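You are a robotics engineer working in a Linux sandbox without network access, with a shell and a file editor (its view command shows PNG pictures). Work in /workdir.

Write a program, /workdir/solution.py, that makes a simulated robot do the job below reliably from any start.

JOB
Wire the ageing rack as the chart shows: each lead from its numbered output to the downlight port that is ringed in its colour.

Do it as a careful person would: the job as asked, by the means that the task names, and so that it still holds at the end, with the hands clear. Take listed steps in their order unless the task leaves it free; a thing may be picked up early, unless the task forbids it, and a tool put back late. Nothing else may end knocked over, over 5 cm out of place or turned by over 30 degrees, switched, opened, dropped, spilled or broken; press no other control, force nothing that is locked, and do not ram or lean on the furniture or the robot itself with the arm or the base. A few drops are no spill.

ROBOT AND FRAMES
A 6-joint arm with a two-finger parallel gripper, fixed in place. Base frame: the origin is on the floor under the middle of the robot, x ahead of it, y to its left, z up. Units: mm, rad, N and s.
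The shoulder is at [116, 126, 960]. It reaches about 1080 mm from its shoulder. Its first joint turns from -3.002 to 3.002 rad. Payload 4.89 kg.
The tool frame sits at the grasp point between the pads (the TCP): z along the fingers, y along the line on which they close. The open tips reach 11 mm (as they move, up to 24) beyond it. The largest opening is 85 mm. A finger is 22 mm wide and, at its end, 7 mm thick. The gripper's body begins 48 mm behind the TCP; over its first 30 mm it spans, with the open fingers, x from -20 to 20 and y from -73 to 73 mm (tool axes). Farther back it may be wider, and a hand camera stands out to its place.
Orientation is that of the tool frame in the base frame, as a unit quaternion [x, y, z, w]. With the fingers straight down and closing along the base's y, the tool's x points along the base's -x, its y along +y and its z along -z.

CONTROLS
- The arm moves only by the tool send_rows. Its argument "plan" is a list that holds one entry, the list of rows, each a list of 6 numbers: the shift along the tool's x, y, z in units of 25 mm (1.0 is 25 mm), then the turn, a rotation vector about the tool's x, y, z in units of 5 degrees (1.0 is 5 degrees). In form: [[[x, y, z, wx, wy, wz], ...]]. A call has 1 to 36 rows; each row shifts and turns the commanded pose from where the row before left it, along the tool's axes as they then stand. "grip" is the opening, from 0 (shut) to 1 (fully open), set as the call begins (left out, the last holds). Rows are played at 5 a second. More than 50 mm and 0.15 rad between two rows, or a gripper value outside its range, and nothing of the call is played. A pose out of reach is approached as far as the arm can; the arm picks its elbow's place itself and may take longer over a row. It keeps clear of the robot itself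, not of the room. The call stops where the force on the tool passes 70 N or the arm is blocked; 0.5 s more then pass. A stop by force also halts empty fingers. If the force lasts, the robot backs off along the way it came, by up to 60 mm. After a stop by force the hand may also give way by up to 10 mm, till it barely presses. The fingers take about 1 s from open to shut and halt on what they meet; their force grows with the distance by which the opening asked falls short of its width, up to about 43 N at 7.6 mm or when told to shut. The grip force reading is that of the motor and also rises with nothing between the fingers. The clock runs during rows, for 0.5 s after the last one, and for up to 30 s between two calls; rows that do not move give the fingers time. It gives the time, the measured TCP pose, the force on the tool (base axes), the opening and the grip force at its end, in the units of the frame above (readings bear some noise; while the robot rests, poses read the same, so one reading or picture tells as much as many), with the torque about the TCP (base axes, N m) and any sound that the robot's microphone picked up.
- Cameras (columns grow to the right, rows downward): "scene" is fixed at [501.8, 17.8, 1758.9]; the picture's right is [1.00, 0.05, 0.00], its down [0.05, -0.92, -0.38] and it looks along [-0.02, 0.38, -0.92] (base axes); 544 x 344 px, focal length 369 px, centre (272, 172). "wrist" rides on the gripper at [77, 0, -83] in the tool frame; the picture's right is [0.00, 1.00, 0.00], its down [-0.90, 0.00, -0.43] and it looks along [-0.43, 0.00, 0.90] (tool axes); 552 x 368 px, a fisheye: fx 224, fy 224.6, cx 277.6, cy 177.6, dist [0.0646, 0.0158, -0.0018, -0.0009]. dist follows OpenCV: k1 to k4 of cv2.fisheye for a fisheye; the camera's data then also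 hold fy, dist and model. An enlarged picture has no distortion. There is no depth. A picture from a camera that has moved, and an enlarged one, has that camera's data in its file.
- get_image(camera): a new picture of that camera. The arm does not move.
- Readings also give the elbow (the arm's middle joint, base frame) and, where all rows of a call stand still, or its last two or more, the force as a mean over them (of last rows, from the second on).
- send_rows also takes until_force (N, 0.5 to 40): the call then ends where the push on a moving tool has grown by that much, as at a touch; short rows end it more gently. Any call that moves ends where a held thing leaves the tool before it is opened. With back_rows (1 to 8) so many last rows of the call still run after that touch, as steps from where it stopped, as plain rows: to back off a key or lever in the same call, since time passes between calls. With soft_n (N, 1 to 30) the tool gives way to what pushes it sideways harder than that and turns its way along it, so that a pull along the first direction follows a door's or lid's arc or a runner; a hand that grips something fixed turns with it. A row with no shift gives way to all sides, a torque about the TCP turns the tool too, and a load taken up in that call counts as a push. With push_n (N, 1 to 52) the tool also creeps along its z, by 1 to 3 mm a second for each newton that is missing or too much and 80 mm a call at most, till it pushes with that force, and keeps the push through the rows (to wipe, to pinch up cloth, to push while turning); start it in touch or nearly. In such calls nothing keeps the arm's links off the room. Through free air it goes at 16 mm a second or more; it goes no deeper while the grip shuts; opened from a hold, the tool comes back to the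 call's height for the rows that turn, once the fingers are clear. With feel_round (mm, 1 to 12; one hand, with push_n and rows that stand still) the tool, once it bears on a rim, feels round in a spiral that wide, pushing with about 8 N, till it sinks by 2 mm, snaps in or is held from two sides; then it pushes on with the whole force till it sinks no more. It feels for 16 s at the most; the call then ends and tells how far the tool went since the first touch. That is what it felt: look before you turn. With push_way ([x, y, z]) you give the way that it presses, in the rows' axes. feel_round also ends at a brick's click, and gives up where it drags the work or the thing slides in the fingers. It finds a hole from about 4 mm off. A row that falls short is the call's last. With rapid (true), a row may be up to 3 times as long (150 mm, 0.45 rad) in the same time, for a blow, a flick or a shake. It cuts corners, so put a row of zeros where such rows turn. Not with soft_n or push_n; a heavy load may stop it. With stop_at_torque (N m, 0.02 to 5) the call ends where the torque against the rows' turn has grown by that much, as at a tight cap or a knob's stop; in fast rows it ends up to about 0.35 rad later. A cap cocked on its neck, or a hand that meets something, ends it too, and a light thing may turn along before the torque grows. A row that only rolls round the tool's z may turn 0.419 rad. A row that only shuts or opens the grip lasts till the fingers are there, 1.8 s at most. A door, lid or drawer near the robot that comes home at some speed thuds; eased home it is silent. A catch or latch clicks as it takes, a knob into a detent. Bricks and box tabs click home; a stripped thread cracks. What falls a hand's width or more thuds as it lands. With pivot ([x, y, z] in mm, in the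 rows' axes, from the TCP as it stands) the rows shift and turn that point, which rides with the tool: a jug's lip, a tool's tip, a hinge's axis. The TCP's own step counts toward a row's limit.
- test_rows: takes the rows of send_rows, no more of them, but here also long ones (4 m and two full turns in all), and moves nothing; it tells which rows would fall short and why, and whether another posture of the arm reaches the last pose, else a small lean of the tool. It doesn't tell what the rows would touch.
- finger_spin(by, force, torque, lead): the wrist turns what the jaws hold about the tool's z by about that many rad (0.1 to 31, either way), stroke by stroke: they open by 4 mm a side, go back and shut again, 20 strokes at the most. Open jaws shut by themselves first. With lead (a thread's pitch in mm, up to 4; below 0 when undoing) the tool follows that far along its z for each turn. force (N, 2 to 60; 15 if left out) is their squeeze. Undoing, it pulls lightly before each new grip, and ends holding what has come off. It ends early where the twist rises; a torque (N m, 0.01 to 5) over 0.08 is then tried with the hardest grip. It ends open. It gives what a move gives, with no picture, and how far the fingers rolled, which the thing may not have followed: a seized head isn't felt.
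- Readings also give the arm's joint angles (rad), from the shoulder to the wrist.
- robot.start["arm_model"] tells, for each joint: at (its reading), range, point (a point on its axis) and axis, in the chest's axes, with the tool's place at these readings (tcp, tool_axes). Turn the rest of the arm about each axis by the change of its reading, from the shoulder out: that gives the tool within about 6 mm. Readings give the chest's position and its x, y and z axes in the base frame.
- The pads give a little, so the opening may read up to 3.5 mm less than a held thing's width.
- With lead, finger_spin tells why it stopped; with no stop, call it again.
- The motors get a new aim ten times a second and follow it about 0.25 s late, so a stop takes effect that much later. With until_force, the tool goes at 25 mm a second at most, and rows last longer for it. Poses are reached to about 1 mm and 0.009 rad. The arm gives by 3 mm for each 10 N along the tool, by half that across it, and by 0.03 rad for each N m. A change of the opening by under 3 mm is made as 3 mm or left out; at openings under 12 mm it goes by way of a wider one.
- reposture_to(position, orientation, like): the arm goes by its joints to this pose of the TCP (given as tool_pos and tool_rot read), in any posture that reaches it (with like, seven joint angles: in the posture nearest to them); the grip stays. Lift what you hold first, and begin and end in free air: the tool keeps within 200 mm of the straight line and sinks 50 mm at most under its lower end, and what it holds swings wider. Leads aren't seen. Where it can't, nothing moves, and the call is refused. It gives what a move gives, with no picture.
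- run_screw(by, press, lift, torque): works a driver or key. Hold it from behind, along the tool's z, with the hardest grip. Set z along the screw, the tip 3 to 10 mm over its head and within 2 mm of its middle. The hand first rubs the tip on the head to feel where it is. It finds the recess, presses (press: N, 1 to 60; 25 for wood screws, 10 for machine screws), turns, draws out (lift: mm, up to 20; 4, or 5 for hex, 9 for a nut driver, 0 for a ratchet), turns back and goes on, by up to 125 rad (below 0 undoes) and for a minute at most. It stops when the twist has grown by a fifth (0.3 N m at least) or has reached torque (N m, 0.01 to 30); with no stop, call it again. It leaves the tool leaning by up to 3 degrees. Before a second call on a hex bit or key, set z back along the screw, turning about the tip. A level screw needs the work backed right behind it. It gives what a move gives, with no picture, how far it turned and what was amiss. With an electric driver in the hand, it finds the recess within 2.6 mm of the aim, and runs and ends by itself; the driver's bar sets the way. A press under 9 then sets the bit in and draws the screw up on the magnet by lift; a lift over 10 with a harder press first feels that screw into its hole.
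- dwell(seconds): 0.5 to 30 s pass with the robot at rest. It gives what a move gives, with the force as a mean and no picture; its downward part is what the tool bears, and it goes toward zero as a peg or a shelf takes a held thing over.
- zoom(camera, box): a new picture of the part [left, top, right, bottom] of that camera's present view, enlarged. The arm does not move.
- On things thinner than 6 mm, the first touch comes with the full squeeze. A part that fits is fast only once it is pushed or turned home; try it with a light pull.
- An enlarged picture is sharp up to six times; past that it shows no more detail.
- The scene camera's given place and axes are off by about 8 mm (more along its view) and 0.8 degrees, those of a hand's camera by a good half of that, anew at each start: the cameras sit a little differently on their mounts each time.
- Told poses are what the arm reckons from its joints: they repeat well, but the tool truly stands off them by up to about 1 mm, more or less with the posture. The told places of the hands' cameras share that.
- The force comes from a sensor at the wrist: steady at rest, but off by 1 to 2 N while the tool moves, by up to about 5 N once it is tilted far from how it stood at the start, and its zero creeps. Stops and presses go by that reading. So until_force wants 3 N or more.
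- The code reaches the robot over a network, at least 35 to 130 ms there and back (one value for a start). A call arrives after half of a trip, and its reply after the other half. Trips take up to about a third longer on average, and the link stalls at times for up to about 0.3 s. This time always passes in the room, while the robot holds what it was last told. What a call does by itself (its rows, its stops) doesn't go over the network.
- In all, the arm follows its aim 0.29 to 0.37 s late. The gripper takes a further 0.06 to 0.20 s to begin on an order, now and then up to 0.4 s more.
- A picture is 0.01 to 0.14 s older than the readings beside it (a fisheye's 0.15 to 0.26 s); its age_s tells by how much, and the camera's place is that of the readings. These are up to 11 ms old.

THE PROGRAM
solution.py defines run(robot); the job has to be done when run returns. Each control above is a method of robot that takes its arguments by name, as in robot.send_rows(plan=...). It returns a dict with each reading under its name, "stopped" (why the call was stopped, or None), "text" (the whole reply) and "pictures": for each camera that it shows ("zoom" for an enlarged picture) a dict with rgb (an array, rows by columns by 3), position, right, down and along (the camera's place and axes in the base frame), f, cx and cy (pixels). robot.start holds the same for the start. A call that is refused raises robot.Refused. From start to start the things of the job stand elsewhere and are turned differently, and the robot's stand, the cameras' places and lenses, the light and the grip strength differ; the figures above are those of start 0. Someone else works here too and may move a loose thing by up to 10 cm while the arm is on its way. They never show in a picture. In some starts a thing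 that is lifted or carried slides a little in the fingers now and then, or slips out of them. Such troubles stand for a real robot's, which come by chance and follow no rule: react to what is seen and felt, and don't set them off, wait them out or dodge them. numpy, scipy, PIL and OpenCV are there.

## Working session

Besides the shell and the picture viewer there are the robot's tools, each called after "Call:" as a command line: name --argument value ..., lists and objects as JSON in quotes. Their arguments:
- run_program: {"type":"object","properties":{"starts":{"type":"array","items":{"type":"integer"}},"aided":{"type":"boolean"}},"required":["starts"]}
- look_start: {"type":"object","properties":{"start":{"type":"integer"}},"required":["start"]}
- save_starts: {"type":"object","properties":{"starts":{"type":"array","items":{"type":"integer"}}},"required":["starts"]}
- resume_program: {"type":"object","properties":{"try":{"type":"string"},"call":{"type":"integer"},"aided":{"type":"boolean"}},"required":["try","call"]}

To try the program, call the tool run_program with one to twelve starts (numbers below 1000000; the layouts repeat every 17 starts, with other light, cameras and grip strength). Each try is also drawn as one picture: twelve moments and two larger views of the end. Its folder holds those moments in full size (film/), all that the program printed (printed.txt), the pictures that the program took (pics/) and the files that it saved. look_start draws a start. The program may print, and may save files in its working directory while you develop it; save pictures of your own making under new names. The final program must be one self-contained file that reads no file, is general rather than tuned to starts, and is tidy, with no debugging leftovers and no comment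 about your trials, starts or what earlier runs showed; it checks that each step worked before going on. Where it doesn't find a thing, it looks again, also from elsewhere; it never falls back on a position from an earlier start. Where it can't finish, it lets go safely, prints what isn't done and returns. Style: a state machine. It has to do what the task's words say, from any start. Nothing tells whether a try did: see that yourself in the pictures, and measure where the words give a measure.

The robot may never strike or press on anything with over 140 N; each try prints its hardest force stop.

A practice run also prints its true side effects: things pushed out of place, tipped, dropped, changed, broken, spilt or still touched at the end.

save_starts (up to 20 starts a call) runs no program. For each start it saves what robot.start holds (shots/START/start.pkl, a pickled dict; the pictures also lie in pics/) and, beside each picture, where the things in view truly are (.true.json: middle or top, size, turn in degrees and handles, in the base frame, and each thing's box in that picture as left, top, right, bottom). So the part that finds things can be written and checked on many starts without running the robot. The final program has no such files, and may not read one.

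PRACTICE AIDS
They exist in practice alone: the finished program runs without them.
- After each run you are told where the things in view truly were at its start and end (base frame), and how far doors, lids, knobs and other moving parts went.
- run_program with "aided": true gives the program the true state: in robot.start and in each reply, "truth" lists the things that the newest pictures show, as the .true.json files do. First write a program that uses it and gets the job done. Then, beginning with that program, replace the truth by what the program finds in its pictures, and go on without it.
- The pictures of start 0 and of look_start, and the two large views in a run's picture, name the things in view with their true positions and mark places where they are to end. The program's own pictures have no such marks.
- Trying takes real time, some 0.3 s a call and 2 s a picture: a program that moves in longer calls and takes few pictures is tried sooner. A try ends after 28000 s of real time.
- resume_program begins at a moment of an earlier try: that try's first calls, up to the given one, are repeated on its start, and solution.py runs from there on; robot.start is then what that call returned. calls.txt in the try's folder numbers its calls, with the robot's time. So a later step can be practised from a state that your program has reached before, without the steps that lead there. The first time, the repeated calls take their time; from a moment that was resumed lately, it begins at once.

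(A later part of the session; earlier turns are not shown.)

```bash
cd /workdir && cat src/30_rack.py src/40_sight.py
```

```text
# ---------------------------------------------------------------- the rack

def rack_pose(numbers):
    return Pose(np.array(numbers[:3]), turn(numbers[3] * UP))


def rack_pattern():
    """Points on the rack's top, with 1 where it is white and -1 where it is dark."""
    white = [(x, y + 18, 55) for y in SOCKETS[1:7, 1] for x in (-12, 12, 54)]
    white += [(58 + x, y + side, 50) for y in SOCKETS[PORTS, 1] for x in (-14, 14) for side in (-14, 14)]
    dark = [(x, y + side, 35) for y in SOCKETS[PORTS, 1] for x in (-15, 0, 15) for side in (-28, 28)]
    return np.array(white + dark, float), np.r_[np.ones(len(white)), -np.ones(len(dark))]


def find_rack(view):
    """The rack's pose in the view's frame, from its coloured rings; None if it is not seen."""
    dull = view.rgb[view.rgb.min(2) > 0.6 * view.rgb.max(2)].mean(0)
    classes = hue_classes(view.rgb, dull / dull.mean())
    spots = []
    for colour in range(len(HUES)):
        for pixels in blobs(morph(ndimage.binary_fill_holes(classes == colour), cv2.MORPH_OPEN, 3), 15):
            middle, _, long, short = spread(pixels)
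            if long < 2.2 * short and len(pixels) < 1500:
                spots.append(middle)
    if len(spots) < 3:
        return None
    spots = np.array(spots)
    rays = view.rays(spots)
    slopes = [ray / -ray[2] for ray in rays if ray[2] < -0.1]
    pattern, shade = rack_pattern()
    grey = view.rgb.mean(2)
    best, found = 0.0, None
    for a, b in itertools.combinations(slopes, 2):
        for first, second in itertools.permutations(SOCKETS[PORTS], 2):
            drop = abs(first[1] - second[1]) / max(np.linalg.norm(a - b), 1e-6)
            if not 150 < drop < 1800:
                continue
            yaw = heading_of(a - b) - heading_of(first - second)
            numbers = np.r_[view.pose.p + drop * a - turn(yaw * UP) @ first, yaw]
            pose = rack_pose(numbers)
            rings = view.project(pose(SOCKETS[PORTS]))
            gaps = np.linalg.norm(rings[:, None] - spots, axis=2)
            matched = gaps.min(1) < 0.15 * np.linalg.norm(rings[2] - rings[3])
            if matched.sum() < 3:
                continue
            seen = view.shows(pose(pattern))
            if seen.mean() < 0.6:
                continue
            likeness = np.corrcoef(view.sample(grey, pose(pattern))[seen], shade[seen])[0, 1]
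            score = likeness + 0.05 * matched.sum()
            if likeness > 0.6 and score > best:
                best, found = score, (numbers, matched, spots[gaps.argmin(1)][matched])
    if found is None:
        return None
    numbers, matched, pixels = found
    fit = least_squares(lambda x: (view.project(rack_pose(x)(SOCKETS[PORTS][matched])) - pixels).ravel(),
                        numbers, x_scale=[1, 1, 1, 0.003])
    return rack_pose(fit.x)


def find_socket(view, socket, search):
    """The pixel of a socket's middle, sought within so many mm of its place; None if hidden."""
    cell = 0.25
    reach = 7 if socket in OUTPUTS else 23
    place = SOCKETS[socket] + PRINT_HEIGHT * UP
    steps = np.arange(-reach - search, reach + search + cell / 2, cell)
    if not view.shows(place + grid([-reach, reach], [-reach, reach], [0])).all():
        return None
    patch = view.warp(view.rgb.min(2).astype(np.float32), place + grid(steps, steps, [0])[:, :, 0])
    inner = steps[np.abs(steps) <= reach]
    radius = np.linalg.norm(grid(inner, inner), axis=2)
    if socket in OUTPUTS:
        shape = np.tanh((radius - HOLE_RADIUS) / 0.5)
    else:
        shape = np.tanh((1.3 - np.abs(radius - RING_RADIUS + 1.3)) / 0.5)
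    likeness = cv2.matchTemplate(patch, shape.astype(np.float32), cv2.TM_CCOEFF_NORMED)
    i, j = np.unravel_index(likeness.argmax(), likeness.shape)
    if likeness[i, j] < 0.8 or min(i, j) == 0 or max(i, j) == len(likeness) - 1:
        return None
    peak = [k + (a - c) / (2 * (a - 2 * b + c))
            for k, (a, b, c) in ((i, likeness[i - 1:i + 2, j]), (j, likeness[i, j - 1:j + 2]))]
    return view.project(place + np.r_[np.array(peak) * cell - search, 0])


def calibrate(eye, views, search):
    """Fit the rack's pose and the camera's error to the sockets in the views; gives the misfit in pixels."""
    sightings = [(view, socket, find_socket(eye.place(view), socket, search))
                 for view in views for socket in range(len(SOCKETS))]
    sightings = [s for s in sightings if s[2] is not None]
    if len(sightings) < 3 * len(views):
        raise Trouble("too few sockets were seen")

    def misfit(numbers):
        eye.error, eye.arm.frame = small_move(numbers), rack_pose(numbers[6:])
        for view in views:
            eye.place(view)
        gaps = [view.project(SOCKETS[socket] + PRINT_HEIGHT * UP) - pixel for view, socket, pixel in sightings]
        return np.r_[np.ravel(gaps), numbers[:3] / 20, numbers[3:6] / 0.03]

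    frame = eye.arm.frame
    numbers = np.r_[np.zeros(6), frame.p, heading_of(frame.R[:, 0])]
    for loss in ("soft_l1", "cauchy"):
        numbers = least_squares(misfit, numbers, loss=loss, x_scale="jac").x
    return np.percentile(np.abs(misfit(numbers)[:-6]), 80)


def ring_colours(views, white):
    """For each colour, the port that is ringed in it."""
    circle = np.array([r * level(a) for r in (8, 11, 14) for a in np.arange(0, 2 * np.pi, 0.3)])
    ports = {}
    for port in PORTS:
        shades = [np.median(view.sample(view.rgb, SOCKETS[port] + circle), 0)
                  for view in views if find_socket(view, port, 3) is not None]
        if shades:
            colour = hue_classes(np.median(shades, 0)[None, None], white, chroma=25)[0, 0]
            ports[BLACK if colour == BARE else int(colour)] = port
    if len(ports) != len(PORTS):
        raise Trouble("not every ring's colour was made out")
    return ports


def read_chart(view, white):
    """For each colour, the output in whose row of the chart its line is drawn."""
    classes = hue_classes(view.rgb, white)
    middles = []
    for colour in range(len(HUES)):
        lines = [line for line in map(spread, blobs(classes == colour, 300)) if line[2] > 8 * line[3]]
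        if not lines:
            raise Trouble(f"the chart's {COLOURS[colour]} line was not seen")
        middle, along, length, _ = max(lines, key=lambda line: line[2])
        middles.append(middle)
    middles = np.array(middles)
    rays = view.rays(middles)
    top = middles[np.argmax(rays[:, 2] / np.linalg.norm(rays, axis=1))]
    down = np.array([-along[1], along[0]])
    down *= np.sign((middles.mean(0) - top) @ down)
    depths = (middles - top) @ down
    pitch = np.median(np.diff(np.sort(depths)))
    rows = [int(round(depth / pitch)) for depth in depths]
    step, first = np.polyfit(rows, middles, 1)
    darkest = cv2.erode(view.rgb.max(2), disc(pitch / 4))

    def brightness(row):
        pixels = first + row * step + np.linspace(-length, length, 40)[:, None] * along
        return np.percentile(ndimage.map_coordinates(darkest, pixels.T[::-1], order=0, cval=255), 80)

    rows.append(min((row for row in range(-1, 7) if row not in rows), key=brightness))
    if sorted(rows) != list(range(min(rows), min(rows) + 7)) or brightness(rows[-1]) > 0.6 * brightness(0.5):
        raise Trouble("the chart's rows were not made out")
    return {colour: row - min(rows) for colour, row in enumerate(rows)}


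# ---------------------------------------------------------------- plugs in pictures

def section(radius, height, flat=0.0):
    """Points round a circle, or round a square with corners of that radius."""
    angles = np.arange(24) * np.pi / 12 + np.pi / 24
    across = np.c_[np.cos(angles), np.sin(angles)]
    return np.c_[radius * across + flat * np.sign(across), np.full(len(angles), height)]


BODY = np.r_[section(3.5, BODY_HALF, 2.5), section(3.5, -BODY_HALF, 2.5)]
BOOT = np.r_[section(3.75, -BODY_HALF), section(2.6, -BODY_HALF - 10)]
STUB = np.r_[section(2.4, -BODY_HALF - 9), section(2.4, -BODY_HALF - 25)]
PIN = np.r_[section(2.75, BODY_HALF), section(2.75, TIP - 1)]


def plug_pose(centre, axis):
    """A plug's frame: z runs toward the pin, and y is level."""
    axis = unit(axis)
    side = level(heading_of(axis) + np.pi / 2)
    return Pose(np.asarray(centre, float), np.c_[np.cross(side, axis), side, axis])


def colour_labels(view):
    """The index in COLOURS of each pixel that has a lead's colour, else BARE.

    A pale highlight counts where its colour is on both sides.  Black is told from shadow by its sharp rim.
    """
    scale = np.clip(view.scale(view.on_level(np.array(view.rgb.shape[1::-1]) / 2, 0)[0]), 0.8, 6)
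    smooth = cv2.GaussianBlur(view.rgb.astype(np.float32), None, 0.7)
    labels, pale = hue_classes(smooth, view.white), hue_classes(smooth, view.white, saturation=0.22)
    for colour in range(len(HUES)):
        labels[morph(labels == colour, cv2.MORPH_CLOSE, 8 * scale) & (pale == colour)] = colour
    value = (smooth / view.white).max(2)
    dark = (labels == BARE) & (value < 0.68 * np.percentile(value, 65))
    grey, blur, shade = morph(labels == BARE, cv2.MORPH_ERODE, 3), 2.2 * scale ** 0.65, np.log(value + 10)
    dip = cv2.GaussianBlur(shade * grey, None, blur) / (cv2.GaussianBlur(1.0 * grey, None, blur) + 1e-6) - shade
    rim = dark & grey & (dip > 0.075)
    rim = ndimage.binary_propagation(rim & morph(grey, cv2.MORPH_ERODE, 2 * blur) & (dip > 0.11), mask=rim)
    labels[morph(dark & morph(rim, cv2.MORPH_CLOSE, 16 * scale), cv2.MORPH_OPEN, 3 * scale - 2)] = BLACK
    return labels


def plug_stencil():
    """Points (along, across) that a lying plug covers, and points round it that it leaves bare."""
    body = grid(np.arange(-11.5, 12, 2.3), [-4.5, -2, 2, 4.5]).reshape(-1, 2)
    boot = grid(np.arange(-15, -26, -2), [-0.7, 0.7]).reshape(-1, 2)
    sides = grid(np.arange(-11.5, 12, 2.3), [-9.5, 9.5]).reshape(-1, 2)
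    shoulders = grid([-17, -20], [-6, 6]).reshape(-1, 2)
    front = grid([17, 19], [-4, -1.5, 1.5, 4]).reshape(-1, 2)
    return np.r_[body, boot], np.r_[sides, shoulders, front]


def spot_plugs(view, colour, least=0.7):
    """What looks like a plug of this colour lying on the bench: (likeness, pose), the best first."""
    mask = view.labels == colour
    thickness = cv2.distanceTransform(mask.astype(np.uint8), cv2.DIST_L2, 5)
    ridge = np.argwhere(mask & (thickness >= ndimage.maximum_filter(thickness, 3) - 0.5))[:, ::-1]
    if not len(ridge):
        return []
    places = view.on_level(ridge, PLUG_WIDTH / 2)
    half_width = (thickness[ridge[:, 1], ridge[:, 0]] - 0.5) / view.scale(places)
    places = np.unique(np.rint(places[(half_width > 3.2) & (half_width < 10)]), axis=0)
    if not len(places):
        return []
    headings = np.arange(0, 2 * np.pi, 5 * DEG)
    covered, bare = plug_stencil()
    own = np.where(mask, 1.0, np.where((view.labels == BARE) | (view.labels == BLACK), 0.0, 0.5))
    likeness = np.empty((len(places), len(headings)))
    for k, heading in enumerate(headings):
        axes = np.array([level(heading), level(heading + np.pi / 2)])
        likeness[:, k] = (view.sample(own, places[:, None] + covered @ axes).mean(1)
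                          - view.sample(mask, places[:, None] + bare @ axes, True).mean(1))
    found = []
    while likeness.max() > least:
        best, k = np.unravel_index(likeness.argmax(), likeness.shape)
        apart = (places - places[best]) @ turn(headings[k] * UP)
        near = (np.abs(apart[:, 0]) < 22) & (np.abs(apart[:, 1]) < 9)
        turned = wrap(headings - headings[k])
        rows, columns = np.nonzero(near[:, None] & (np.abs(turned) < 0.5) & (likeness > likeness.max() - 0.04))
        found.append((likeness.max(), plug_pose(places[rows].mean(0), level(headings[k] + turned[columns].mean()))))
        likeness[near] = 0
    return found


def hull(pixels):
    """The corners of the convex hull, and the outward normal of the edge after each."""
    corners = pixels[cv2.convexHull(pixels.astype(np.float32), returnPoints=False)[:, 0]]
    edges = np.roll(corners, -1, 0) - corners
    return corners, edges[:, ::-1] * (1, -1) / np.linalg.norm(edges, axis=1, keepdims=True)


def beyond(view, points, pixels):
    """How many pixels each of the pixels lies outside the picture of a convex thing."""
    corners, normals = hull(view.project(points))
    return (pixels @ normals.T - (corners * normals).sum(1)).max(1)


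def outline(view, plug):
    """Pixels along a plug's outline, a millimetre apart, with their outward normals."""
    scale = view.scale(plug.p)
    pixels, ways = [], []
    for part, others in ((BODY, (BOOT, STUB)), (BOOT, (BODY, STUB))):
        corners, normals = hull(view.project(plug(part)))
        closed = np.r_[corners, corners[:1]]
        run = np.r_[0, np.cumsum(np.linalg.norm(np.diff(closed, axis=0), axis=1))]
        marks = np.arange(0, run[-1], scale)
        points = np.c_[np.interp(marks, run, closed[:, 0]), np.interp(marks, run, closed[:, 1])]
        free = np.all([beyond(view, plug(other), points) > 0.1 * scale for other in others], axis=0)
        pixels.append(points[free])
        ways.append(normals[np.searchsorted(run, marks, "right") - 1][free])
    return np.concatenate(pixels), np.concatenate(ways)


def tint(view, colour):
    """An image that steps down by about one from a lead of this colour to what is behind it."""
    smooth = cv2.GaussianBlur((view.rgb / view.white).astype(np.float32), None, 1.0)
    hue, share, value = np.moveaxis(cv2.cvtColor(smooth, cv2.COLOR_RGB2HSV), -1, 0)
    if colour == BLACK:
        return -np.log(value + 10)
    off = np.abs((hue - HUES[COLOURS[colour]] + 180) % 360 - 180)
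    return np.clip(1.6 * share * value / (value + 10), 0, 1) * np.clip((26 - off) / 12, 0, 1)


def find_edges(view, image, plug, search):
    """The edge pixels found within so many mm of a plug's outline, and how many were sought."""
    pixels, normals = outline(view, plug)
    reach = max(2.0, search * view.scale(plug.p))
    steps = np.arange(-reach - 2, reach + 2.1, 0.25)
    lines = pixels[:, None] + steps[:, None] * normals[:, None]
    profiles = ndimage.map_coordinates(image, [lines[..., 1], lines[..., 0]], order=1, mode="nearest")
    drops = profiles[:, :-16] - profiles[:, 16:]
    best = drops.argmax(1)
    good = (drops.max(1) > 0.2) & (best > 0) & (best < drops.shape[1] - 1)
    return (pixels + steps[best + 8, None] * normals)[good], len(pixels)


def fit_plug(views, colour, guess, freedom, searches=(3, 1.5, 1)):
    """Fit a plug's pose to its edges; also gives, for each view, the share of its outline that was found.

    The freedom tells how far the pose may be off the guess, along and about the plug's own axes.
    """
    images = [tint(view, colour) for view in views]
    freedom = np.r_[freedom, 0.1]

    def gaps(numbers, view, pixels):
        plug = guess @ small_move(numbers)
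        outside = np.minimum(beyond(view, plug(BODY), pixels), beyond(view, plug(BOOT), pixels))
        return outside / view.scale(guess.p) - numbers[6]

    def misfit(numbers, softness):
        gap = np.concatenate([gaps(numbers, view, pixels) for view, (pixels, _) in zip(views, edges)])
        return np.r_[gap / 0.6 / (1 + (gap / softness) ** 2) ** 0.4, numbers / freedom]

    numbers = np.zeros(7)
    for search in searches:
        edges = [find_edges(view, image, guess @ small_move(numbers), search) for view, image in zip(views, images)]
        numbers = least_squares(misfit, numbers, x_scale=freedom, args=(search / 3,), max_nfev=12).x
    shares = [(np.abs(gaps(numbers, view, pixels)) < 0.6).sum() / sought
              for view, (pixels, sought) in zip(views, edges)]
    return guess @ small_move(numbers), shares


def seated_height(view, colour, socket):
    """How far a plug of this colour stands proud of a socket; None if none is seen there."""
    home = plug_pose(SOCKETS[socket] + BODY_HALF * UP, -UP)
    plug, (share,) = fit_plug([view], colour, home, (0.3, 0.3, 3, 0.02, 0.02, 0.4))
    return plug.p[2] - home.p[2] if share > 0.3 else None


def cross_sight(views, points):
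    """The point nearest to the lines from each view's camera through its point."""
    rays = [unit(point - view.pose.p) for view, point in zip(views, points)]
    across = [np.eye(3) - np.outer(ray, ray) for ray in rays]
    return np.linalg.solve(sum(across), sum(a @ view.pose.p for a, view in zip(across, views)))


def on_open_bench(view, points):
    """Whether the points lie over the bench and are not hidden by the rack."""
    points = np.atleast_2d(points)
    sights = view.pose.p - points
    free = [box_distance(points + sights * height / sights[:, 2:], RACK_BOXES) > 3 for height in (0, 25, 45)]
    return np.all(free, 0) & (points[:, :2] > BENCH[0]).all(1) & (points[:, :2] < BENCH[1]).all(1)


class Survey:
    """What lies on the bench, from a few pictures taken from above."""

    CELL = 2.0

    def __init__(self, views):
        self.views = views
        self.cells = grid(*[np.arange(low, high, self.CELL) for low, high in BENCH.T], [3])[:, :, 0]
        cells = self.cells.reshape(-1, 3)
        nearest = np.argmin([np.abs(cells[:, 1] - view.pose.p[1]) for view in views], 0)
        labels = np.full(len(cells), BARE)
        for k, view in enumerate(views):
            own = cells[nearest == k]
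            labels[nearest == k] = np.where(on_open_bench(view, own), view.sample(view.labels, own, BARE), BARE)
        self.labels = labels.reshape(self.cells.shape[:2])

    def plugs(self, colour):
        """The loose plugs of a colour, the surest first."""
        seen = []
        for view in self.views:
            for likeness, plug in spot_plugs(view, colour):
                if on_open_bench(view, plug.p)[0]:
                    share = fit_plug([view], colour, plug, (3, 3, 3, 0.2, 0.2, 0.3), (2.5, 1.5))[1][0]
                    if likeness + share > (1.5 if colour == BLACK else 1.2):
                        seen.append((likeness + share, plug))
        plugs = []
        for _, plug in sorted(seen, key=lambda item: -item[0]):
            if all(np.linalg.norm(plug.p - other.p) > 11 for other in plugs):
                plugs.append(plug)
        return plugs

    def crossings(self, colour, near):
        """How often other leads lie across this one."""
        view = min(self.views, key=lambda view: abs(view.pose.p[1] - near[1]))
        labels = view.sample(view.labels, grid(np.arange(-390, -30), np.arange(-600, 600), [3])[:, :, 0], BARE)
        own = labels == colour
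        bridges = morph(own, cv2.MORPH_DILATE, 19) & morph((labels != BARE) & ~own, cv2.MORPH_DILATE, 5)
        pieces = blobs(own, 25)
        joined = ndimage.label(own | bridges, np.ones((3, 3)))[0]
        return len(pieces) - len({joined[piece[0, 1], piece[0, 0]] for piece in pieces})

    def room(self, colour, points):
        """How far each point is from the leads of other colours."""
        free = np.ones(self.labels.shape, np.uint8)
        for pixels in blobs((self.labels != BARE) & (self.labels != colour), 25):
            free[pixels[:, 1], pixels[:, 0]] = 0
        distance = cv2.distanceTransform(free, cv2.DIST_L2, 5)
        cells = (np.asarray(points)[..., :2] - BENCH[0]) / self.CELL
        return self.CELL * ndimage.map_coordinates(np.minimum(distance, 500), np.moveaxis(cells, -1, 0), order=1)
```

```bash
cd /workdir && cat src/50_plan.py
```

```text
# ---------------------------------------------------------------- room for the hand

def box_points(low, high, spacing):
    return grid(*[np.linspace(a, b, int(np.ceil((b - a) / spacing)) + 1) for a, b in zip(low, high)]).reshape(-1, 3)


FINGER_END, FINGER_HALF, FINGER_THICKNESS, OPENING = 24.3, 11.0, 7.0, 20.0
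FINGERS = box_points((-FINGER_HALF, -OPENING / 2 - FINGER_THICKNESS, -12),
                     (FINGER_HALF, OPENING / 2 + FINGER_THICKNESS, FINGER_END), 8)
KNUCKLES = [((-13, -half, z), (13, half, z)) for z in range(14, -70, -8)
            for half in [np.interp(z, (-64, -24, -8, 14), (66, 41, 27, 21))]]
HAND = np.concatenate([box_points(low, high, 16) for low, high in KNUCKLES + [
    ((-20, -20, -78), (20, 20, -14)), ((-38, -38, -190), (38, 38, -78)),
    ((68, -18, -116), (102, 18, -80)), ((-65, -20, -115), (-35, 20, -70))]])
WRIST_RADIUS = 62.0
GOOD_SLANTS = np.array([52, 55, 58, 49, 61]) * DEG


def slant_of(held):
    """The angle between the fingers and the plug that they hold."""
    return np.arctan2(-held.axis[0], held.axis[2])


def squared_up(held):
    """A plug's pose in the hand once the shut fingers have centred it."""
    return Pose(held.p * (1, 0, 1), turn(-slant_of(held) * LEFT))


def working_hold(slant, depth):
    """The plug in the hand, with the fingers' ends so deep past its axis and short of its front face."""
    rotation = turn(-slant * LEFT)
    near, far = np.array([(FINGER_HALF, 0, FINGER_END), (-FINGER_HALF, 0, FINGER_END)]) @ rotation
    return Pose(rotation @ (near[0] - depth, 0, far[2] - BODY_HALF + 3.5), rotation)


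USUAL_HOLD = working_hold(GOOD_SLANTS[0], 5.3)


def upright(held, tip, heading):
    """The hand that stands its plug upright with the pin's tip at a place; it lies toward the heading."""
    rotation = attitude(heading, -slant_of(held))
    return Pose(tip - rotation @ held(TIP * UP), rotation)


def in_the_way(views, plug, hand):
    """How much of the room that the fingers sweep beside a plug holds a lead, in all of the views."""
    side = np.arange(8, OPENING / 2 + FINGER_THICKNESS + 1.5, 1.5)
    points = hand(grid(np.linspace(-12, 12, 13), np.r_[-side, side], FINGER_END - np.arange(0, 13, 2)).reshape(-1, 3))
    taken, seen = np.ones(len(points), bool), np.zeros(len(points), bool)
    for view in views:
        pixels, margin = view.project(points), 1.2 * view.scale(plug.p)
        shown = np.all([beyond(view, plug(part), pixels) > margin for part in (BODY, BOOT)], axis=0)
        taken &= ~shown | (view.sample(view.labels, points, BARE) != BARE)
        seen |= shown
    return int((taken & seen).sum())


class Planner:
    """Picks poses that the arm reaches without touching the bench, the rack, the chart or a seated plug."""

    def __init__(self, arm, filled):
        self.arm, self.filled = arm, filled

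    def boxes(self):
        seated = [(SOCKETS[s] + (-7, -7, 0), SOCKETS[s] + (7, 7, 45)) for s in self.filled]
        return np.concatenate([RACK_BOXES, CHART_BOXES, np.reshape(seated, (-1, 2, 3))])

    def clearance(self, pose):
        """The least room round the hand and the wrist; the fingers alone may come near the bench."""
        boxes, hand = self.boxes(), pose(HAND)
        centre, link, side = self.arm.wrist(pose.p, pose.axis)
        joints = centre - np.array([0 * link, self.arm.link * link, self.arm.link * link + self.arm.offset * side])
        return min(box_distance(pose(FINGERS), boxes).min(), box_distance(hand, boxes).min(), hand[:, 2].min(),
                   min(box_distance(joints, boxes).min(), joints[:, 2].min()) - WRIST_RADIUS)

    def allows(self, pose):
        above = pose.shifted(60 * UP)
        return all(self.arm.reaches(p) and self.clearance(p) > 1.5 for p in (pose, above))

    def working_grasp(self, plug, wary=True):
        """The hand that takes a plug so that it can be plugged in; None if there is no room for it.

        A wary hand also keeps out of the cords that arch over the rack.
        """
        bench = min(0, plug(BODY)[:, 2].min())
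        arches = np.array([(SOCKETS[s] - (35, 60, 0), SOCKETS[s] + (120, 60, 110)) for s in self.filled])
        for slant, swivel in itertools.product(GOOD_SLANTS, np.array([0, 3, -3, 6, -6]) * DEG):
            lying = plug_pose(plug.p, turn(swivel * UP) @ plug.axis)
            hands = (lying @ working_hold(slant, depth).inverse() for depth in np.arange(6.4, 3.9, -0.2))
            hand = next((hand for hand in hands if hand(FINGERS)[:, 2].min() > bench + 0.7), None)
            if hand and self.allows(hand) and hand(HAND)[:, 2].min() > 4:
                if not (wary and self.filled) or box_distance(hand(HAND), arches).min() > 0:
                    return hand
        return None

    def plain_grasp(self, plug, depth):
        """The upright hand that takes a plug only to move it; None if there is no room for it."""
        hands = [Pose(plug(back * UP) + (FINGER_END - depth) * UP, attitude(heading_of(plug.axis) + flip, 0))
                 for back in (0, -8, 8, -16) for flip in (0, np.pi)]
        return next((hand for hand in hands if abs(self.arm.roll(hand)) < 2 and self.allows(hand)), None)

    def facing(self, held, socket, *senses):
        """The most frontal heading to plug in from, with the last joint turned in the first sense that serves."""
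        for sense, off in itertools.product(senses, sorted(np.arange(-60, 61, 3) * DEG, key=abs)):
            hand = upright(held, SOCKETS[socket] - (PIN_LENGTH - 2) * UP, np.pi + off)
            if 0 < sense * self.arm.roll(hand) < self.arm.roll_limit - 0.04 and self.allows(hand):
                return np.pi + off
        return None
```

```bash
cd /workdir && cat src/60_job.py
```

```text
# ---------------------------------------------------------------- the job

TRAVEL_HEIGHT, HANGING_HEIGHT = 230.0, 375.0
CHORD, MOST_STRETCH = 260.0, 305.0
MOST_SETBACKS, MOST_SETBACKS_OF_A_LEAD = 45, 14


class Job:
    """The state machine: each state is a method that returns the next state."""

    def __init__(self, robot):
        self.robot, self.arm = robot, Arm(robot)
        self.eye = Eye(robot, self.arm)
        self.filled = set()
        self.planner = Planner(self.arm, self.filled)
        self.ports, self.wiring = {}, {}
        self.bench, self.close_ups = None, []
        self.colour = self.plug = self.grasp = self.held = None
        self.socket = self.heading = None
        self.setbacks, self.misses = [], 0
        self.shifts, self.fruitless = Counter(), Counter()

    def run(self):
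        state = self.find_rack
        while state:
            try:
                state = state()
            except (Trouble, self.robot.Refused) as trouble:
                print(f"{state.__name__}: {trouble}")
                state = self.after_trouble(state)
        self.report()

    def after_trouble(self, state):
        self.setbacks.append((self.colour, self.plug))
        self.eye.aside = 20 * level(2.4 * len(self.setbacks))
        if state == self.finish:
            return None
        if len(self.setbacks) > (MOST_SETBACKS if self.wiring else 5):
            return self.finish
        return self.recover if self.wiring else self.find_rack

    def report(self):
        if not self.wiring:
            print("Not done: the rack or its chart was not made out, so no lead is plugged in.")
        for colour, (output, port) in self.wiring.items():
            for socket in self.sockets_of(colour, filled=False):
                name = "its port" if socket == port else f"output {output + 1}"
                print(f"Not done: the {COLOURS[colour]} lead is not home in {name}.")

    def sockets_of(self, colour, filled):
        return [socket for socket in self.wiring[colour] if (socket in self.filled) == filled]

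    # ------------------------------------------------------------ moves

    def go(self, *goals, **options):
        if not self.arm.move(*goals, **options):
            raise Trouble(f"a move ended early ({self.arm.reading['stopped']})")

    def rise(self, height=TRAVEL_HEIGHT, **options):
        pose = self.arm.pose
        if pose.p[2] < height - 5:
            self.go(pose.shifted((height - pose.p[2]) * UP), **options)

    def travel(self, goal, **options):
        ends = [pose.shifted(max(0, TRAVEL_HEIGHT - pose.p[2]) * UP) for pose in (self.arm.pose, goal)]
        self.go(*ends, goal, **options)

    def standing(self, tip):
        """The hand with the plug upright at a place, turned as at the socket as far as the wrist allows."""
        hand = upright(self.held, np.asarray(tip, float), self.heading)
        sense = np.sign(self.arm.roll(upright(self.held, SOCKETS[self.socket], self.heading)))
        roll = min(sense * self.arm.roll(hand) % (2 * np.pi), self.arm.roll_limit)
        return self.arm.rolled(hand.p, hand.axis, sense * roll)

    def face_socket(self):
        sense = np.sign(self.arm.roll(self.arm.pose))
        self.heading = self.planner.facing(self.held, self.socket, sense, -sense)
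        if self.heading is None:
            raise Trouble("the plug sits badly in the fingers")

    def put_down(self):
        """Lay what the hand holds on the bench, at the place of the grasp, and open the fingers."""
        if self.held and self.grasp and self.arm.width > 3:
            if np.linalg.norm((self.arm.pose.p - self.grasp.p)[:2]) > 10:
                self.rise(140, step=15)
                self.go(self.grasp.shifted(110 * UP), step=20)
            if self.arm.pose.p[2] > self.grasp.p[2] + 25:
                self.go(self.grasp.shifted(20 * UP), step=15)
            self.arm.move(self.grasp.shifted(UP), step=3, guard=5)
        self.arm.grip(OPENING + 4)
        self.held = None

    # ------------------------------------------------------------ states: getting to know the rack

    def find_rack(self):
        """Find the rack with either camera, moving the arm out of the way if need be."""
        self.arm.frame = Pose()
        found = None
        for swing in (None, 0.0, 0.8, -0.8):
            if swing is not None:
                self.rise(self.arm.root[2] + 250)
                self.go(Pose(self.arm.root + 480 * level(swing) + 250 * UP, attitude(swing, 0)), rest=2)
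            for camera in ("scene", "wrist"):
                found = found or find_rack(View(self.robot.get_image(camera=camera)["pictures"][camera]))
            if found:
                self.arm.frame = found
                self.eye.go((-70, 0, 400), opening=85)
                closer = find_rack(self.eye.whole())
                self.arm.frame = found @ closer if closer else found
                return self.calibrate
        raise Trouble("the rack was not seen")

    def calibrate(self):
        """Measure the rack's place and the hand camera's, and read the colours of the rings."""
        views = []
        for camera, heading, lean, along, radius in (
                ((-70, 250, 290), 10, 0, 280, 135), ((-30, 70, 220), -70, 0, 0, 125), ((-110, 0, 200), 0, 25, 0, 125),
                ((-30, -70, 220), 70, 0, 0, 125), ((-70, -230, 270), -10, 0, -245, 110)):
            self.eye.go(camera, heading * DEG, lean * DEG)
            views.append(self.eye.around(np.array([-20, along, 45]), radius))
        calibrate(self.eye, views, 16)
        if calibrate(self.eye, views, 3) > 1.0:
            raise Trouble("the sockets do not fit the rack")
        top = grid([-14, 12], range(-120, 121, 4), [SOCKETS[0, 2]]).reshape(-1, 3)
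        white = np.median(views[2].sample(views[2].rgb, top), 0)
        self.eye.white = white / white.mean()
        self.ports = ring_colours(views, self.eye.white)
        return self.read_chart

    def read_chart(self):
        self.eye.go((-60, 0, 340), 0, 38 * DEG)
        outputs = read_chart(self.eye.around(np.array([230, 0, 110]), 220), self.eye.white)
        self.wiring = {colour: (output, self.ports[colour]) for colour, output in outputs.items()}
        return self.survey

    # ------------------------------------------------------------ states: finding and taking a plug

    def survey(self):
        self.colour = self.plug = None
        self.rise()
        if len(self.filled) == len(SOCKETS):
            return self.inspect
        views = []
        for y in np.array([300, 0, -300]) * (1 if self.arm.pose.p[1] > 0 else -1):
            self.eye.go((-210, y, 400), opening=85)
            views.append(self.eye.part([150, 20, 405, 220]))
        self.bench = Survey(views)
        return self.choose

    def choose(self):
        """Finish a begun lead first; else take a short one that lies on top, by its freest plug."""
        options, missing = [], []
        for colour, (output, port) in self.wiring.items():
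            count = len(self.sockets_of(colour, filled=False))
            tried = [plug for other, plug in self.setbacks if other == colour]
            if not count or len(tried) >= MOST_SETBACKS_OF_A_LEAD:
                continue
            plugs = self.bench.plugs(colour)[:count]
            if count == 1:
                self.colour = colour
                self.fruitless[colour] += 1
                if self.fruitless[colour] > (4 if plugs else 1):
                    return self.unplug
                if not plugs:
                    raise Trouble(f"the loose {COLOURS[colour]} plug was not seen")
            missing.append(colour)
            for plug in plugs:
                room = self.bench.room(colour, plug(np.outer((-12, -4, 4), UP))).min()
                cost = (100 * count + abs(SOCKETS[output, 1] - SOCKETS[port, 1]) / 100 - min(room, 40) / 100
                        + 2 * ((self.bench.crossings(colour, plug.p) > 0) + int(room < 20)
                               + (self.planner.working_grasp(plug) is None))
                        + sum(1.5 if old and np.linalg.norm(old.p - plug.p) < 20 else 0.2 for old in tried))
                options.append((cost, colour, plug))
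        if options:
            _, self.colour, self.plug = min(options, key=lambda option: option[0])
            return self.locate
        if missing:
            self.colour = missing[0]
            raise Trouble(f"no {COLOURS[self.colour]} plug was seen")
        return self.inspect

    def locate(self):
        """Measure the plug from two sides."""
        self.close_ups, sighted = [], []
        for side in sorted((self.plug(75 * LEFT), self.plug(-75 * LEFT)), key=lambda p: abs(p - self.arm.pose.p)[1]):
            self.eye.go(side + 280 * UP, 0, -10 * DEG)
            view = self.eye.around(self.plug.p, 62)
            plugs = [plug for _, plug in spot_plugs(view, self.colour, 0.6)]
            gaps = [np.linalg.norm(plug.p - self.plug.p) for plug in plugs]
            if not plugs or min(gaps) > 35:
                raise Trouble("the plug is not where it was")
            self.close_ups.append(view)
            sighted.append(plugs[np.argmin(gaps)])
        front, rear = (cross_sight(self.close_ups, [plug(end * UP) for plug in sighted]) for end in (13, -13))
        self.plug, shares = fit_plug(self.close_ups, self.colour, plug_pose((front + rear) / 2, front - rear),
                                     (4, 4, 4, 0.3, 0.3, 0.5))
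        if min(shares) < 0.45:
            raise Trouble("the plug's outline was not made out")
        wary = self.shifts[self.colour] < 2
        self.grasp = self.planner.working_grasp(self.plug, wary)
        if not self.grasp or (wary and in_the_way(self.close_ups, self.plug, self.grasp) > 6):
            return self.shift
        return self.pick

    def take_plug(self):
        """Check from just above that the plug is still there, then go down and shut the fingers on it."""
        self.travel(self.grasp.shifted(35 * UP), opening=OPENING, rest=2)
        view = self.eye.around(self.plug.p, 30)
        plug, (share,) = fit_plug([view], self.colour, self.plug, (0.3, 2, 0.3, 0.03, 0.02, 0.2))
        if share < 0.35:
            raise Trouble("the plug is not where it was")
        self.grasp, self.plug = self.grasp.shifted(plug.p - self.plug.p), plug
        self.go(self.grasp.shifted(14 * UP), step=12)
        if not self.arm.move(self.grasp, step=2.5, guard=6):
            self.arm.nudge(1.5 * UP)
        self.arm.grip(0)
        self.held = squared_up(self.arm.pose.inverse() @ self.plug)
        if self.arm.width < 5:
            raise Trouble("the fingers shut on no plug")

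    def shift(self):
        """Move a plug that lies awkwardly to a better place."""
        self.shifts[self.colour] += 1
        self.grasp = self.planner.plain_grasp(self.plug, 4.5)
        if not self.grasp or in_the_way(self.close_ups, self.plug, self.grasp) > 6:
            self.grasp = self.planner.plain_grasp(self.plug, 1.0)
        if not self.grasp:
            raise Trouble("there is no room to take the plug")
        goal = self.better_place()
        self.take_plug()
        self.go(self.grasp.shifted(70 * UP), goal.shifted(70 * UP), step=15)
        self.grasp = goal
        self.put_down()
        return self.survey

    def better_place(self):
        """The hand that lays the plug on a free place near by, where it can be taken well."""
        seated = SOCKETS[self.sockets_of(self.colour, filled=True)]
        anchor = seated[0] if len(seated) else self.plug(-150 * UP)
        places = grid(np.arange(-250, -79, 10), np.arange(-500, 501, 10), [PLUG_WIDTH / 2]).reshape(-1, 3)
        if len(seated):
            places = places[np.abs(np.linalg.norm(places - anchor, axis=1) - CHORD) < 30]
        cost = np.linalg.norm(places - self.plug.p, axis=1) - 8 * np.minimum(self.bench.room(self.colour, places), 45)
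        for place in places[np.argsort(cost)[:200]]:
            heading = heading_of(place - anchor)
            swivel = turn((heading - heading_of(self.plug.axis)) * UP)
            goal = Pose(place + swivel @ (self.grasp.p - self.plug.p), swivel @ self.grasp.R)
            if (abs(self.arm.roll(goal) - self.arm.roll(self.grasp)) < np.pi and self.planner.allows(goal)
                    and self.planner.working_grasp(plug_pose(place + 15 * BACK, level(heading)))):
                return goal
        raise Trouble("there is no better place for the plug")

    def pick(self):
        self.take_plug()
        if not 10.5 < self.arm.width < 14.5:
            raise Trouble("the fingers did not shut on the plug's body alone")
        self.go(self.arm.pose.shifted(90 * UP), step=15)
        self.misses = self.shifts[self.colour] = self.fruitless[self.colour] = 0
        return self.carry_second if self.sockets_of(self.colour, filled=True) else self.carry_first

    # ------------------------------------------------------------ states: carrying and plugging in

    def carry_first(self):
        """Lift the whole lead, and lay its other plug on a free place on the way to the socket."""
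        options = []
        angles, lengths = grid(np.arange(120, 171, 2.5), CHORD + np.array([-25, 0, 20])).reshape(-1, 2).T
        for (socket, other), sense in itertools.product(itertools.permutations(self.wiring[self.colour]), (1, -1)):
            heading = self.planner.facing(self.held, socket, sense)
            if heading is None:
                continue
            places = SOCKETS[socket] * (1, 1, 0) + lengths[:, None] * [level(sense * a * DEG) for a in angles]
            worth = (np.minimum(self.bench.room(self.colour, places), 70) - 0.3 * np.abs(angles - 135)
                     - 0.1 * np.abs(lengths - CHORD) - np.maximum(0, np.abs(places[:, 0] + 190) - 35)
                     + 8 * sense * np.sign(SOCKETS[other, 1] - SOCKETS[socket, 1])
                     - 60 * (self.planner.facing(USUAL_HOLD, other, -sense) is None))
            options.append((worth.max(), socket, sense, heading, places[worth.argmax()]))
        if not options:
            raise Trouble("the plug sits badly in the fingers")
        _, self.socket, sense, self.heading, self.place = max(options, key=lambda option: option[0])
        self.rise(220, step=20)
        x, y, z = self.arm.pose.p
        over = self.place - 25 * sense * LEFT + HANGING_HEIGHT * UP
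        self.go(self.standing((min(x, -90), y, max(z, HANGING_HEIGHT))), self.standing(over), step=20, rest=4)
        self.go(self.standing(over - 70 * UP), self.standing(SOCKETS[self.socket] + (-95, 0, 60)), step=15, rest=2)
        self.measure_hold()
        return self.aim

    def carry_second(self):
        """Lift the rest of the lead, and lay its slack behind the sockets on the way."""
        (self.socket,) = self.sockets_of(self.colour, filled=False)
        (anchor,) = SOCKETS[self.sockets_of(self.colour, filled=True)]
        place = SOCKETS[self.socket]

        def aloft(x):
            spare = MOST_STRETCH ** 2 - x ** 2 - (place[1] - anchor[1]) ** 2
            return self.standing((x, place[1], anchor[2] + np.sqrt(np.clip(spare, 80 ** 2, 220 ** 2))))

        self.face_socket()
        self.go(aloft(-130), step=20, rest=2)
        self.measure_hold()
        self.go(aloft(70), self.standing(place + (70, 0, 70)), self.standing(place + (-10, 0, 50)), step=15)
        return self.aim

    def measure_hold(self):
        """See how the plug now sits in the fingers."""
        if self.arm.width < 10:
            raise Trouble("the plug has slipped from the fingers")
        view = self.eye.around(self.arm.pose(self.held.p), 28)
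        roll = np.pi / 4 * (self.arm.width > 13)
        fits = []
        for across, tilt in itertools.product((0, 4, -4), (0, 0.25, -0.25)):
            guess = view.hand @ self.held @ small_move((across, 0, 0, 0, tilt, 0)) @ Pose(R=turn(roll * UP))
            plug, (share,) = fit_plug([view], self.colour, guess, (2, 0.5, 1.5, 0.01, 0.1, 0.15))
            fits.append((share + 0.08 * (not fits), plug))
            if share > 0.8:
                break
        share, plug = max(fits, key=lambda fit: fit[0])
        if share > 0.4:
            self.held = squared_up(view.hand.inverse() @ plug)
        self.face_socket()

    def depth(self):
        return SOCKETS[self.socket, 2] - (self.arm.pose @ self.held)(TIP * UP)[2]

    def aim(self):
        """Feel for the rack's top in front of the socket, then bring the pin over the socket, low enough to push cords away."""
        place = SOCKETS[self.socket]
        feeler = place + 12 * level(np.pi + 0.8 * np.sin(2.1 * self.misses))
        self.go(self.standing(feeler + 25 * UP), self.standing(feeler + 6 * UP), step=12, rest=2)
        if self.arm.nudge(-18 * UP, step=1.2, until_force=3):
            raise Trouble("the pin did not meet the rack")
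        sight = (self.held(TIP * UP) - (self.eye.mount @ self.eye.error).p) * (1, 0, 1)
        self.held = self.held.shifted(-sight * (self.depth() - 0.4) / (sight @ self.held.axis))
        self.arm.nudge(3 * UP)
        sweep = [place + (16, 0, 1.5)] if self.misses else []
        offset = (0, 0, 1.8, -1.8)[self.misses] * level(self.heading)
        self.go(*[self.standing(tip) for tip in sweep + [place + offset + 1.5 * UP]], step=4, rest=3)
        return self.push

    def push(self):
        """Push the plug straight down until it snaps home."""
        zero, snapped, home = self.arm.force, False, False
        for stroke in [7] + [4.5] * 8:
            self.arm.nudge(-stroke * UP, step=1.8)
            depth, load = self.depth(), (self.arm.force - zero)[2]
            home = (snapped and depth > 7.5) or (depth > 9 and load > 40)
            snapped |= "snap" in self.arm.reading["text"]
            if home or load > 52 or (load > 9 and depth < 1.0) or self.arm.width < 10:
                break
        for _ in range(4):
            load = (self.arm.force - zero)[2]
            if load > 4:
                self.arm.nudge(load / 2.2 * UP, step=5)
        if home:
            self.filled.add(self.socket)
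            return self.release
        return self.back_off

    def back_off(self):
        """After a miss, draw the plug clear and look at it again."""
        self.draw_out()
        self.misses += 1
        if self.misses > 3:
            raise Trouble("the plug did not go home")
        place = SOCKETS[self.socket]
        self.go(self.standing(place + 30 * UP), self.standing(place + (-95, 0, 60)), step=12, rest=2)
        self.measure_hold()
        return self.aim

    def draw_out(self):
        zero = self.arm.force
        for _ in range(12):
            if self.depth() < -4 or (self.arm.force - zero)[2] < -50:
                break
            self.arm.nudge(5 * UP, step=2)
        if self.depth() > -4:
            self.filled.add(self.socket)
            self.release()
            raise Trouble("the plug does not come out of its socket")

    def release(self):
        self.arm.grip(OPENING)
        self.held = None
        pose = self.arm.pose
        self.go(pose.shifted(-25 * pose.axis), pose.shifted(-110 * pose.axis), step=14)
        return self.survey

    # ------------------------------------------------------------ states: checking and mending

    def take_seated(self, proud=0.0):
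        """Shut the fingers on the plug that stands in the socket."""
        self.held, self.grasp, self.misses = USUAL_HOLD, None, 0
        self.face_socket()
        hand = self.standing(SOCKETS[self.socket] + (proud - PIN_LENGTH) * UP)
        self.travel(hand.shifted(-110 * hand.axis), opening=OPENING)
        self.go(hand.shifted(-30 * hand.axis), step=14)
        self.go(hand, step=4, guard=10)
        self.arm.grip(0)
        self.filled.discard(self.socket)
        if self.arm.width < 10:
            self.release()
            raise Trouble("there is no plug in the socket")
        self.grasp = self.planner.working_grasp(plug_pose((-130, SOCKETS[self.socket, 1], PLUG_WIDTH / 2), BACK))

    def unplug(self):
        """A lead's loose end cannot be had: lift the lead by its seated end and begin it anew."""
        (self.socket,) = self.sockets_of(self.colour, filled=True)
        self.fruitless[self.colour] = 0
        self.take_seated()
        self.draw_out()
        place = SOCKETS[self.socket]
        self.go(self.standing(place + 100 * UP), self.standing(place + (-50, 0, HANGING_HEIGHT + 70)), step=5, guard=8)
        return self.carry_first

    def inspect(self):
        """Look at each socket: its plug has to stand in it, right down."""
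        unseen = set(self.filled)
        for aside in (0, 70, -70):
            for group in (range(7, 11), OUTPUTS, range(11, 14)):
                if not unseen & set(group):
                    continue
                middle = SOCKETS[group].mean(0)
                self.eye.go(middle + (-190, aside, 110), 0, 45 * DEG, opening=85)
                view = self.eye.around(middle + 15 * UP, 140)
                for colour, ends in self.wiring.items():
                    for socket in unseen & set(group) & set(ends):
                        proud = seated_height(view, colour, socket)
                        if proud is not None and proud < 2.5:
                            unseen.remove(socket)
        if not unseen:
            return self.finish
        self.socket = min(unseen)
        print("unseen", unseen)
        return self.finish

    def recover(self):
        self.put_down()
        return self.survey

    def finish(self):
        if self.wiring:
            self.put_down()
            self.rise()
            self.eye.go((-260, 0, 400))
        return None


def run(robot):
    Job(robot).run()
```

```bash
cd /workdir && cat dbg.py summ.py seg.sh show.py util.py; ls; ls runs 2>/dev/null | tail -20
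```

```text
# ---- development logging
import pickle as _pk, time as _time, traceback as _tb
np.set_printoptions(precision=1,suppress=True,linewidth=200,legacy='1.25')
_J=None
def _log(*a):
    with open('log.txt','a') as f: print(*a,file=f)
class _Robot:
    def __init__(s,r): s.r=r;s.n=0;s.truth=r.start.get('truth');s.start=r.start;s.Refused=r.Refused;s.pics=[]
    def __getattr__(s,k):
        f=getattr(s.r,k)
        def g(**kw):
            o=f(**kw);s.n+=1
            if k in('zoom','get_image'):
                s.truth=o.get('truth')
            elif o['stopped'] or 'heard' in o['text'] or 'short' in o['text']:
                _log('      #',s.n,(o['stopped'] or '')[:90],[l for l in o['text'].split('\n') if 'heard' in l or 'short' in l])
            if k=='send_rows' and np.linalg.norm(o['wrist_force'])>8 and _J.state not in('push',): _log('      FORCE',s.n,o['wrist_force'])
            return o
        return g
def _truth(colour,near):
    if not _J.robot.truth: return None
    c=[(_J.arm.frame.inverse()(t['centre']),t.get('tilt')) for t in _J.robot.truth if t['name']==COLOURS[colour]+' plug']
    return min(c,key=lambda p:np.linalg.norm(p[0]-near)) if c else None
_take0=Eye._take
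def _take(self,picture):
    v=_take0(self,picture);v.n=_J.robot.n
    cv2.imwrite('v%04d.png'%v.n,v.rgb[:,:,::-1])
    with open('views.pkl','ab') as f: _pk.dump(dict(n=v.n,lens={k:x for k,x in picture.items() if k!='rgb'},pose=v.pose.__dict__,hand=v.hand.__dict__,white=v.white,width=self.arm.width,state=_J.state,colour=_J.colour,held=_J.held and _J.held.__dict__,plug=_J.plug and _J.plug.__dict__,socket=_J.socket,filled=set(_J.filled),truth=[(t['name'],self.arm.frame.inverse()(t['centre']),t.get('tilt')) for t in _J.robot.truth or [] if 'plug' in t['name']]),f)
    return v
Eye._take=_take
_fit0=fit_plug
def fit_plug(views,colour,guess,*a,**k):
    p,sh=_fit0(views,colour,guess,*a,**k)
    if _J.state not in('choose','survey'):
        t=_truth(colour,p.p)
        _log('   fit',[v.n for v in views],p.p,'h%.0f p%.1f'%(heading_of(p.axis)/DEG,np.arcsin(p.axis[2])/DEG),np.round(sh,2).tolist(),'moved',guess.inverse()(p.p),turn_between(guess.R,p.R)/DEG,*(('err',p.inverse()(t[0]),t[1]) if t else ()))
    return p,sh
_way0=in_the_way
def in_the_way(*a):
    n=_way0(*a)
    if n: _log('   in the way',n)
    return n
def _wrap(name,state):
    f=getattr(Job,name)
    def g(self,*a,**k):
        if state:
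            self.state=name
            _log('%s n=%d t=%.0f'%(name,self.robot.n,self.arm.reading['time_s']),*((COLOURS[self.colour],self.socket if name in('aim','push') else '') if self.colour is not None and name not in('survey','choose') else ()))
            with open('states.pkl','ab') as fh: _pk.dump(dict(n=self.robot.n,state=name,frame=self.arm.frame.__dict__,error=self.eye.error.__dict__,mount=self.eye.mount.__dict__,white=self.eye.white,wiring=self.wiring,filled=set(self.filled),colour=self.colour,socket=self.socket,heading=self.heading,held=self.held and self.held.__dict__,plug=self.plug and self.plug.__dict__),fh)
        try: r=f(self,*a,**k)
        except Exception as e:
            if state: _log('!!!',name,repr(e),'n=',self.robot.n,'w',self.arm.width)
            raise
        if name=='measure_hold': _log('   hold',self.held.p,'%.1f'%(slant_of(self.held)/DEG),'w',self.arm.width)
        if name=='depth': _log('      d %.1f'%r,self.arm.force,((self.arm.pose@self.held)(TIP*UP)-SOCKETS[self.socket])[:2],self.arm.width)
        if name=='carry_first': _log('   place',getattr(self,'place',None),'heading %.0f'%(self.heading/DEG))
        return r
    g.__name__=name
    setattr(Job,name,g)
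for _n in 'find_rack calibrate read_chart survey choose locate shift pick carry_first carry_second aim back_off push release recover inspect unplug reseat finish'.split():
    if hasattr(Job,_n): _wrap(_n,True)
for _n in ('measure_hold','depth'): _wrap(_n,False)
def run(robot):
    global _J
    t=_time.time();c=_time.process_time()
    _J=Job(_Robot(robot));_J.state=None
    if 'RESUME' in globals():
        d=_pk.loads(RESUME);j=_J
        j.robot.n=d['n'];j.arm.frame=Pose(**d['frame']);j.eye.error=Pose(**d['error']);j.eye.mount=Pose(**d['mount']);j.eye.mounts=[j.eye.mount]*10;j.eye.white=d['white'];j.wiring=d['wiring'];j.filled|=d['filled']
        j.colour,j.socket,j.heading=d['colour'],d['socket'],d['heading'];j.held=d['held'] and Pose(**d['held']);j.plug=d['plug'] and Pose(**d['plug'])
        j.find_rack=getattr(j,d['state'])
    _J.run()
    print('filled',len(_J.filled),'sim %.0f real %.0f cpu %.0f'%(_J.arm.reading['time_s'],_time.time()-t,_time.process_time()-c))
import sys,re,glob
AB=dict(locate='L',pick='P',shift='SHIFT',carry_first='c1',carry_second='c2',aim='a',back_off='MISS',unplug='UNPLUG',inspect='inspect',reseat='RESEAT',tug='TUG')
for pat in sys.argv[1:]:
  for d in sorted(glob.glob('/workdir/runs/'+pat)):
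    o=[];col=None
    for l in open(d+'/log.txt'):
        w=l.split()
        if w[0] in AB:
            if len(w)>3 and w[3]!=col: col=w[3];o.append('\n  '+col.upper())
            if w[0] in('locate','pick'): continue
            o.append(AB[w[0]]+(w[4] if w[0]=='aim' else '@'+w[1][2:] if AB[w[0]].isupper() else ''))
        elif w[0]=='!!!': o.append('[!%s %s @%s]'%(w[1],re.search(r'\((.*)\)',l).group(1)[-22:-1],w[-3]))
        elif w[0]=='FORCE': o.append('F%s%s'%(w[1],''.join(w[2:])))
        elif w[0]=='#' and 'force on the tool changed' not in l and 'snap' not in l: o.append('<%s>'%' '.join(w[1:])[:70])
    print(d.split('/')[-1],' '.join(o))
#!/bin/bash
# seg.sh run from to
awk -v a=$2 -v b=$3 '/^[a-z_]+ n=/{split($2,x,"=");n=x[2]+0} n>=a && n<=b' /workdir/runs/$1/log.txt | grep -v -E '^(survey|choose|recover)' | cut -c1-${4:-150}
import sys,cv2
from tile import tile
ims=[];names=[];run=None
for a in sys.argv[3:]:
    if 'start' in a: run=a;continue
    ims.append(cv2.imread(f'/workdir/runs/{run}/v%04d.png'%int(a)));names.append(run[4:]+' '+a)
tile(ims,'/workdir/pics/t.png',int(sys.argv[1]),int(sys.argv[2]),names)
import json,cv2,numpy as np,pickle,glob
from core import *
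from tile import tile
np.set_printoptions(precision=2,suppress=True,linewidth=200,legacy='1.25')
def load(f):
    d=json.load(open(f[:-4]+'.json'));d['rgb']=cv2.imread(f)[:,:,::-1];return View(d)
def relog(folder):
    pics,frame,error,mount,white=pickle.load(open(folder+'/log.pkl','rb'))
    frame,error,mount=Pose(**frame),Pose(**error),Pose(**mount)
    vs=[]
    for p in pics:
        v=View(p);t=frame.inverse()@v.told;v.pose=t@error;v.hand=t@mount.inverse();v.white=white;vs.append(v)
    return vs,frame,white

def draw(v,plugs,col=(255,255,255),z=1,crop=None):
    im=cv2.resize(v.rgb[:,:,::-1].copy(),None,fx=z,fy=z,interpolation=cv2.INTER_CUBIC)
    for pl in plugs:
        for p in outline(v,pl)[0]: cv2.circle(im,tuple(int(round(((a+.5)*z-.5)*16)) for a in p),12,col,-1,cv2.LINE_AA,4)
    if crop:
        c=(v.project(plugs[0].p)+.5)*z-.5;r=int(crop*v.scale(plugs[0].p)*z)
        im=cv2.getRectSubPix(im,(2*r,2*r),tuple(map(float,c)))
    return im
PAL=np.array([(0,0,255),(0,128,255),(0,255,255),(0,200,0),(255,60,0),(200,0,160),(0,0,0),(200,200,200)],np.uint8)
def unpk(f):
    o=[]
    with open(f,'rb') as h:
        while True:
            try: o.append(pickle.load(h))
            except EOFError: return o
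def views(run):
    o={}
    for d in unpk(f'/workdir/runs/{run}/views.pkl'):
        L=dict(d['lens']);L['rgb']=cv2.imread(f'/workdir/runs/{run}/v%04d.png'%d['n'])[:,:,::-1]
        v=View(L);v.pose=Pose(**d['pose']);v.hand=Pose(**d['hand']);v.white=d['white'];v.d=d;v.n=d['n']
        v.held=d['held'] and Pose(**d['held']);v.plug=d['plug'] and Pose(**d['plug']);v.colour=d['colour'];v.state=d['state'];o[d['n']]=v
    return o
ba.py
base.py
build.py
cal0.pkl
core.py
dbg.py
exp1.py
m.py
pics
runs
seg.sh
shots
show.py
solution.py
src
start0
summ.py
t1.py
t2.py
tile.py
util.py
006_start3
006_start4
006_start5
006_start8
006_start9
007_start1
007_start10
007_start16
007_start4
007_start5
007_start8
008_start1
008_start4
008_start8
009_start0
009_start10
009_start2
009_start3
009_start5
009_start7
```

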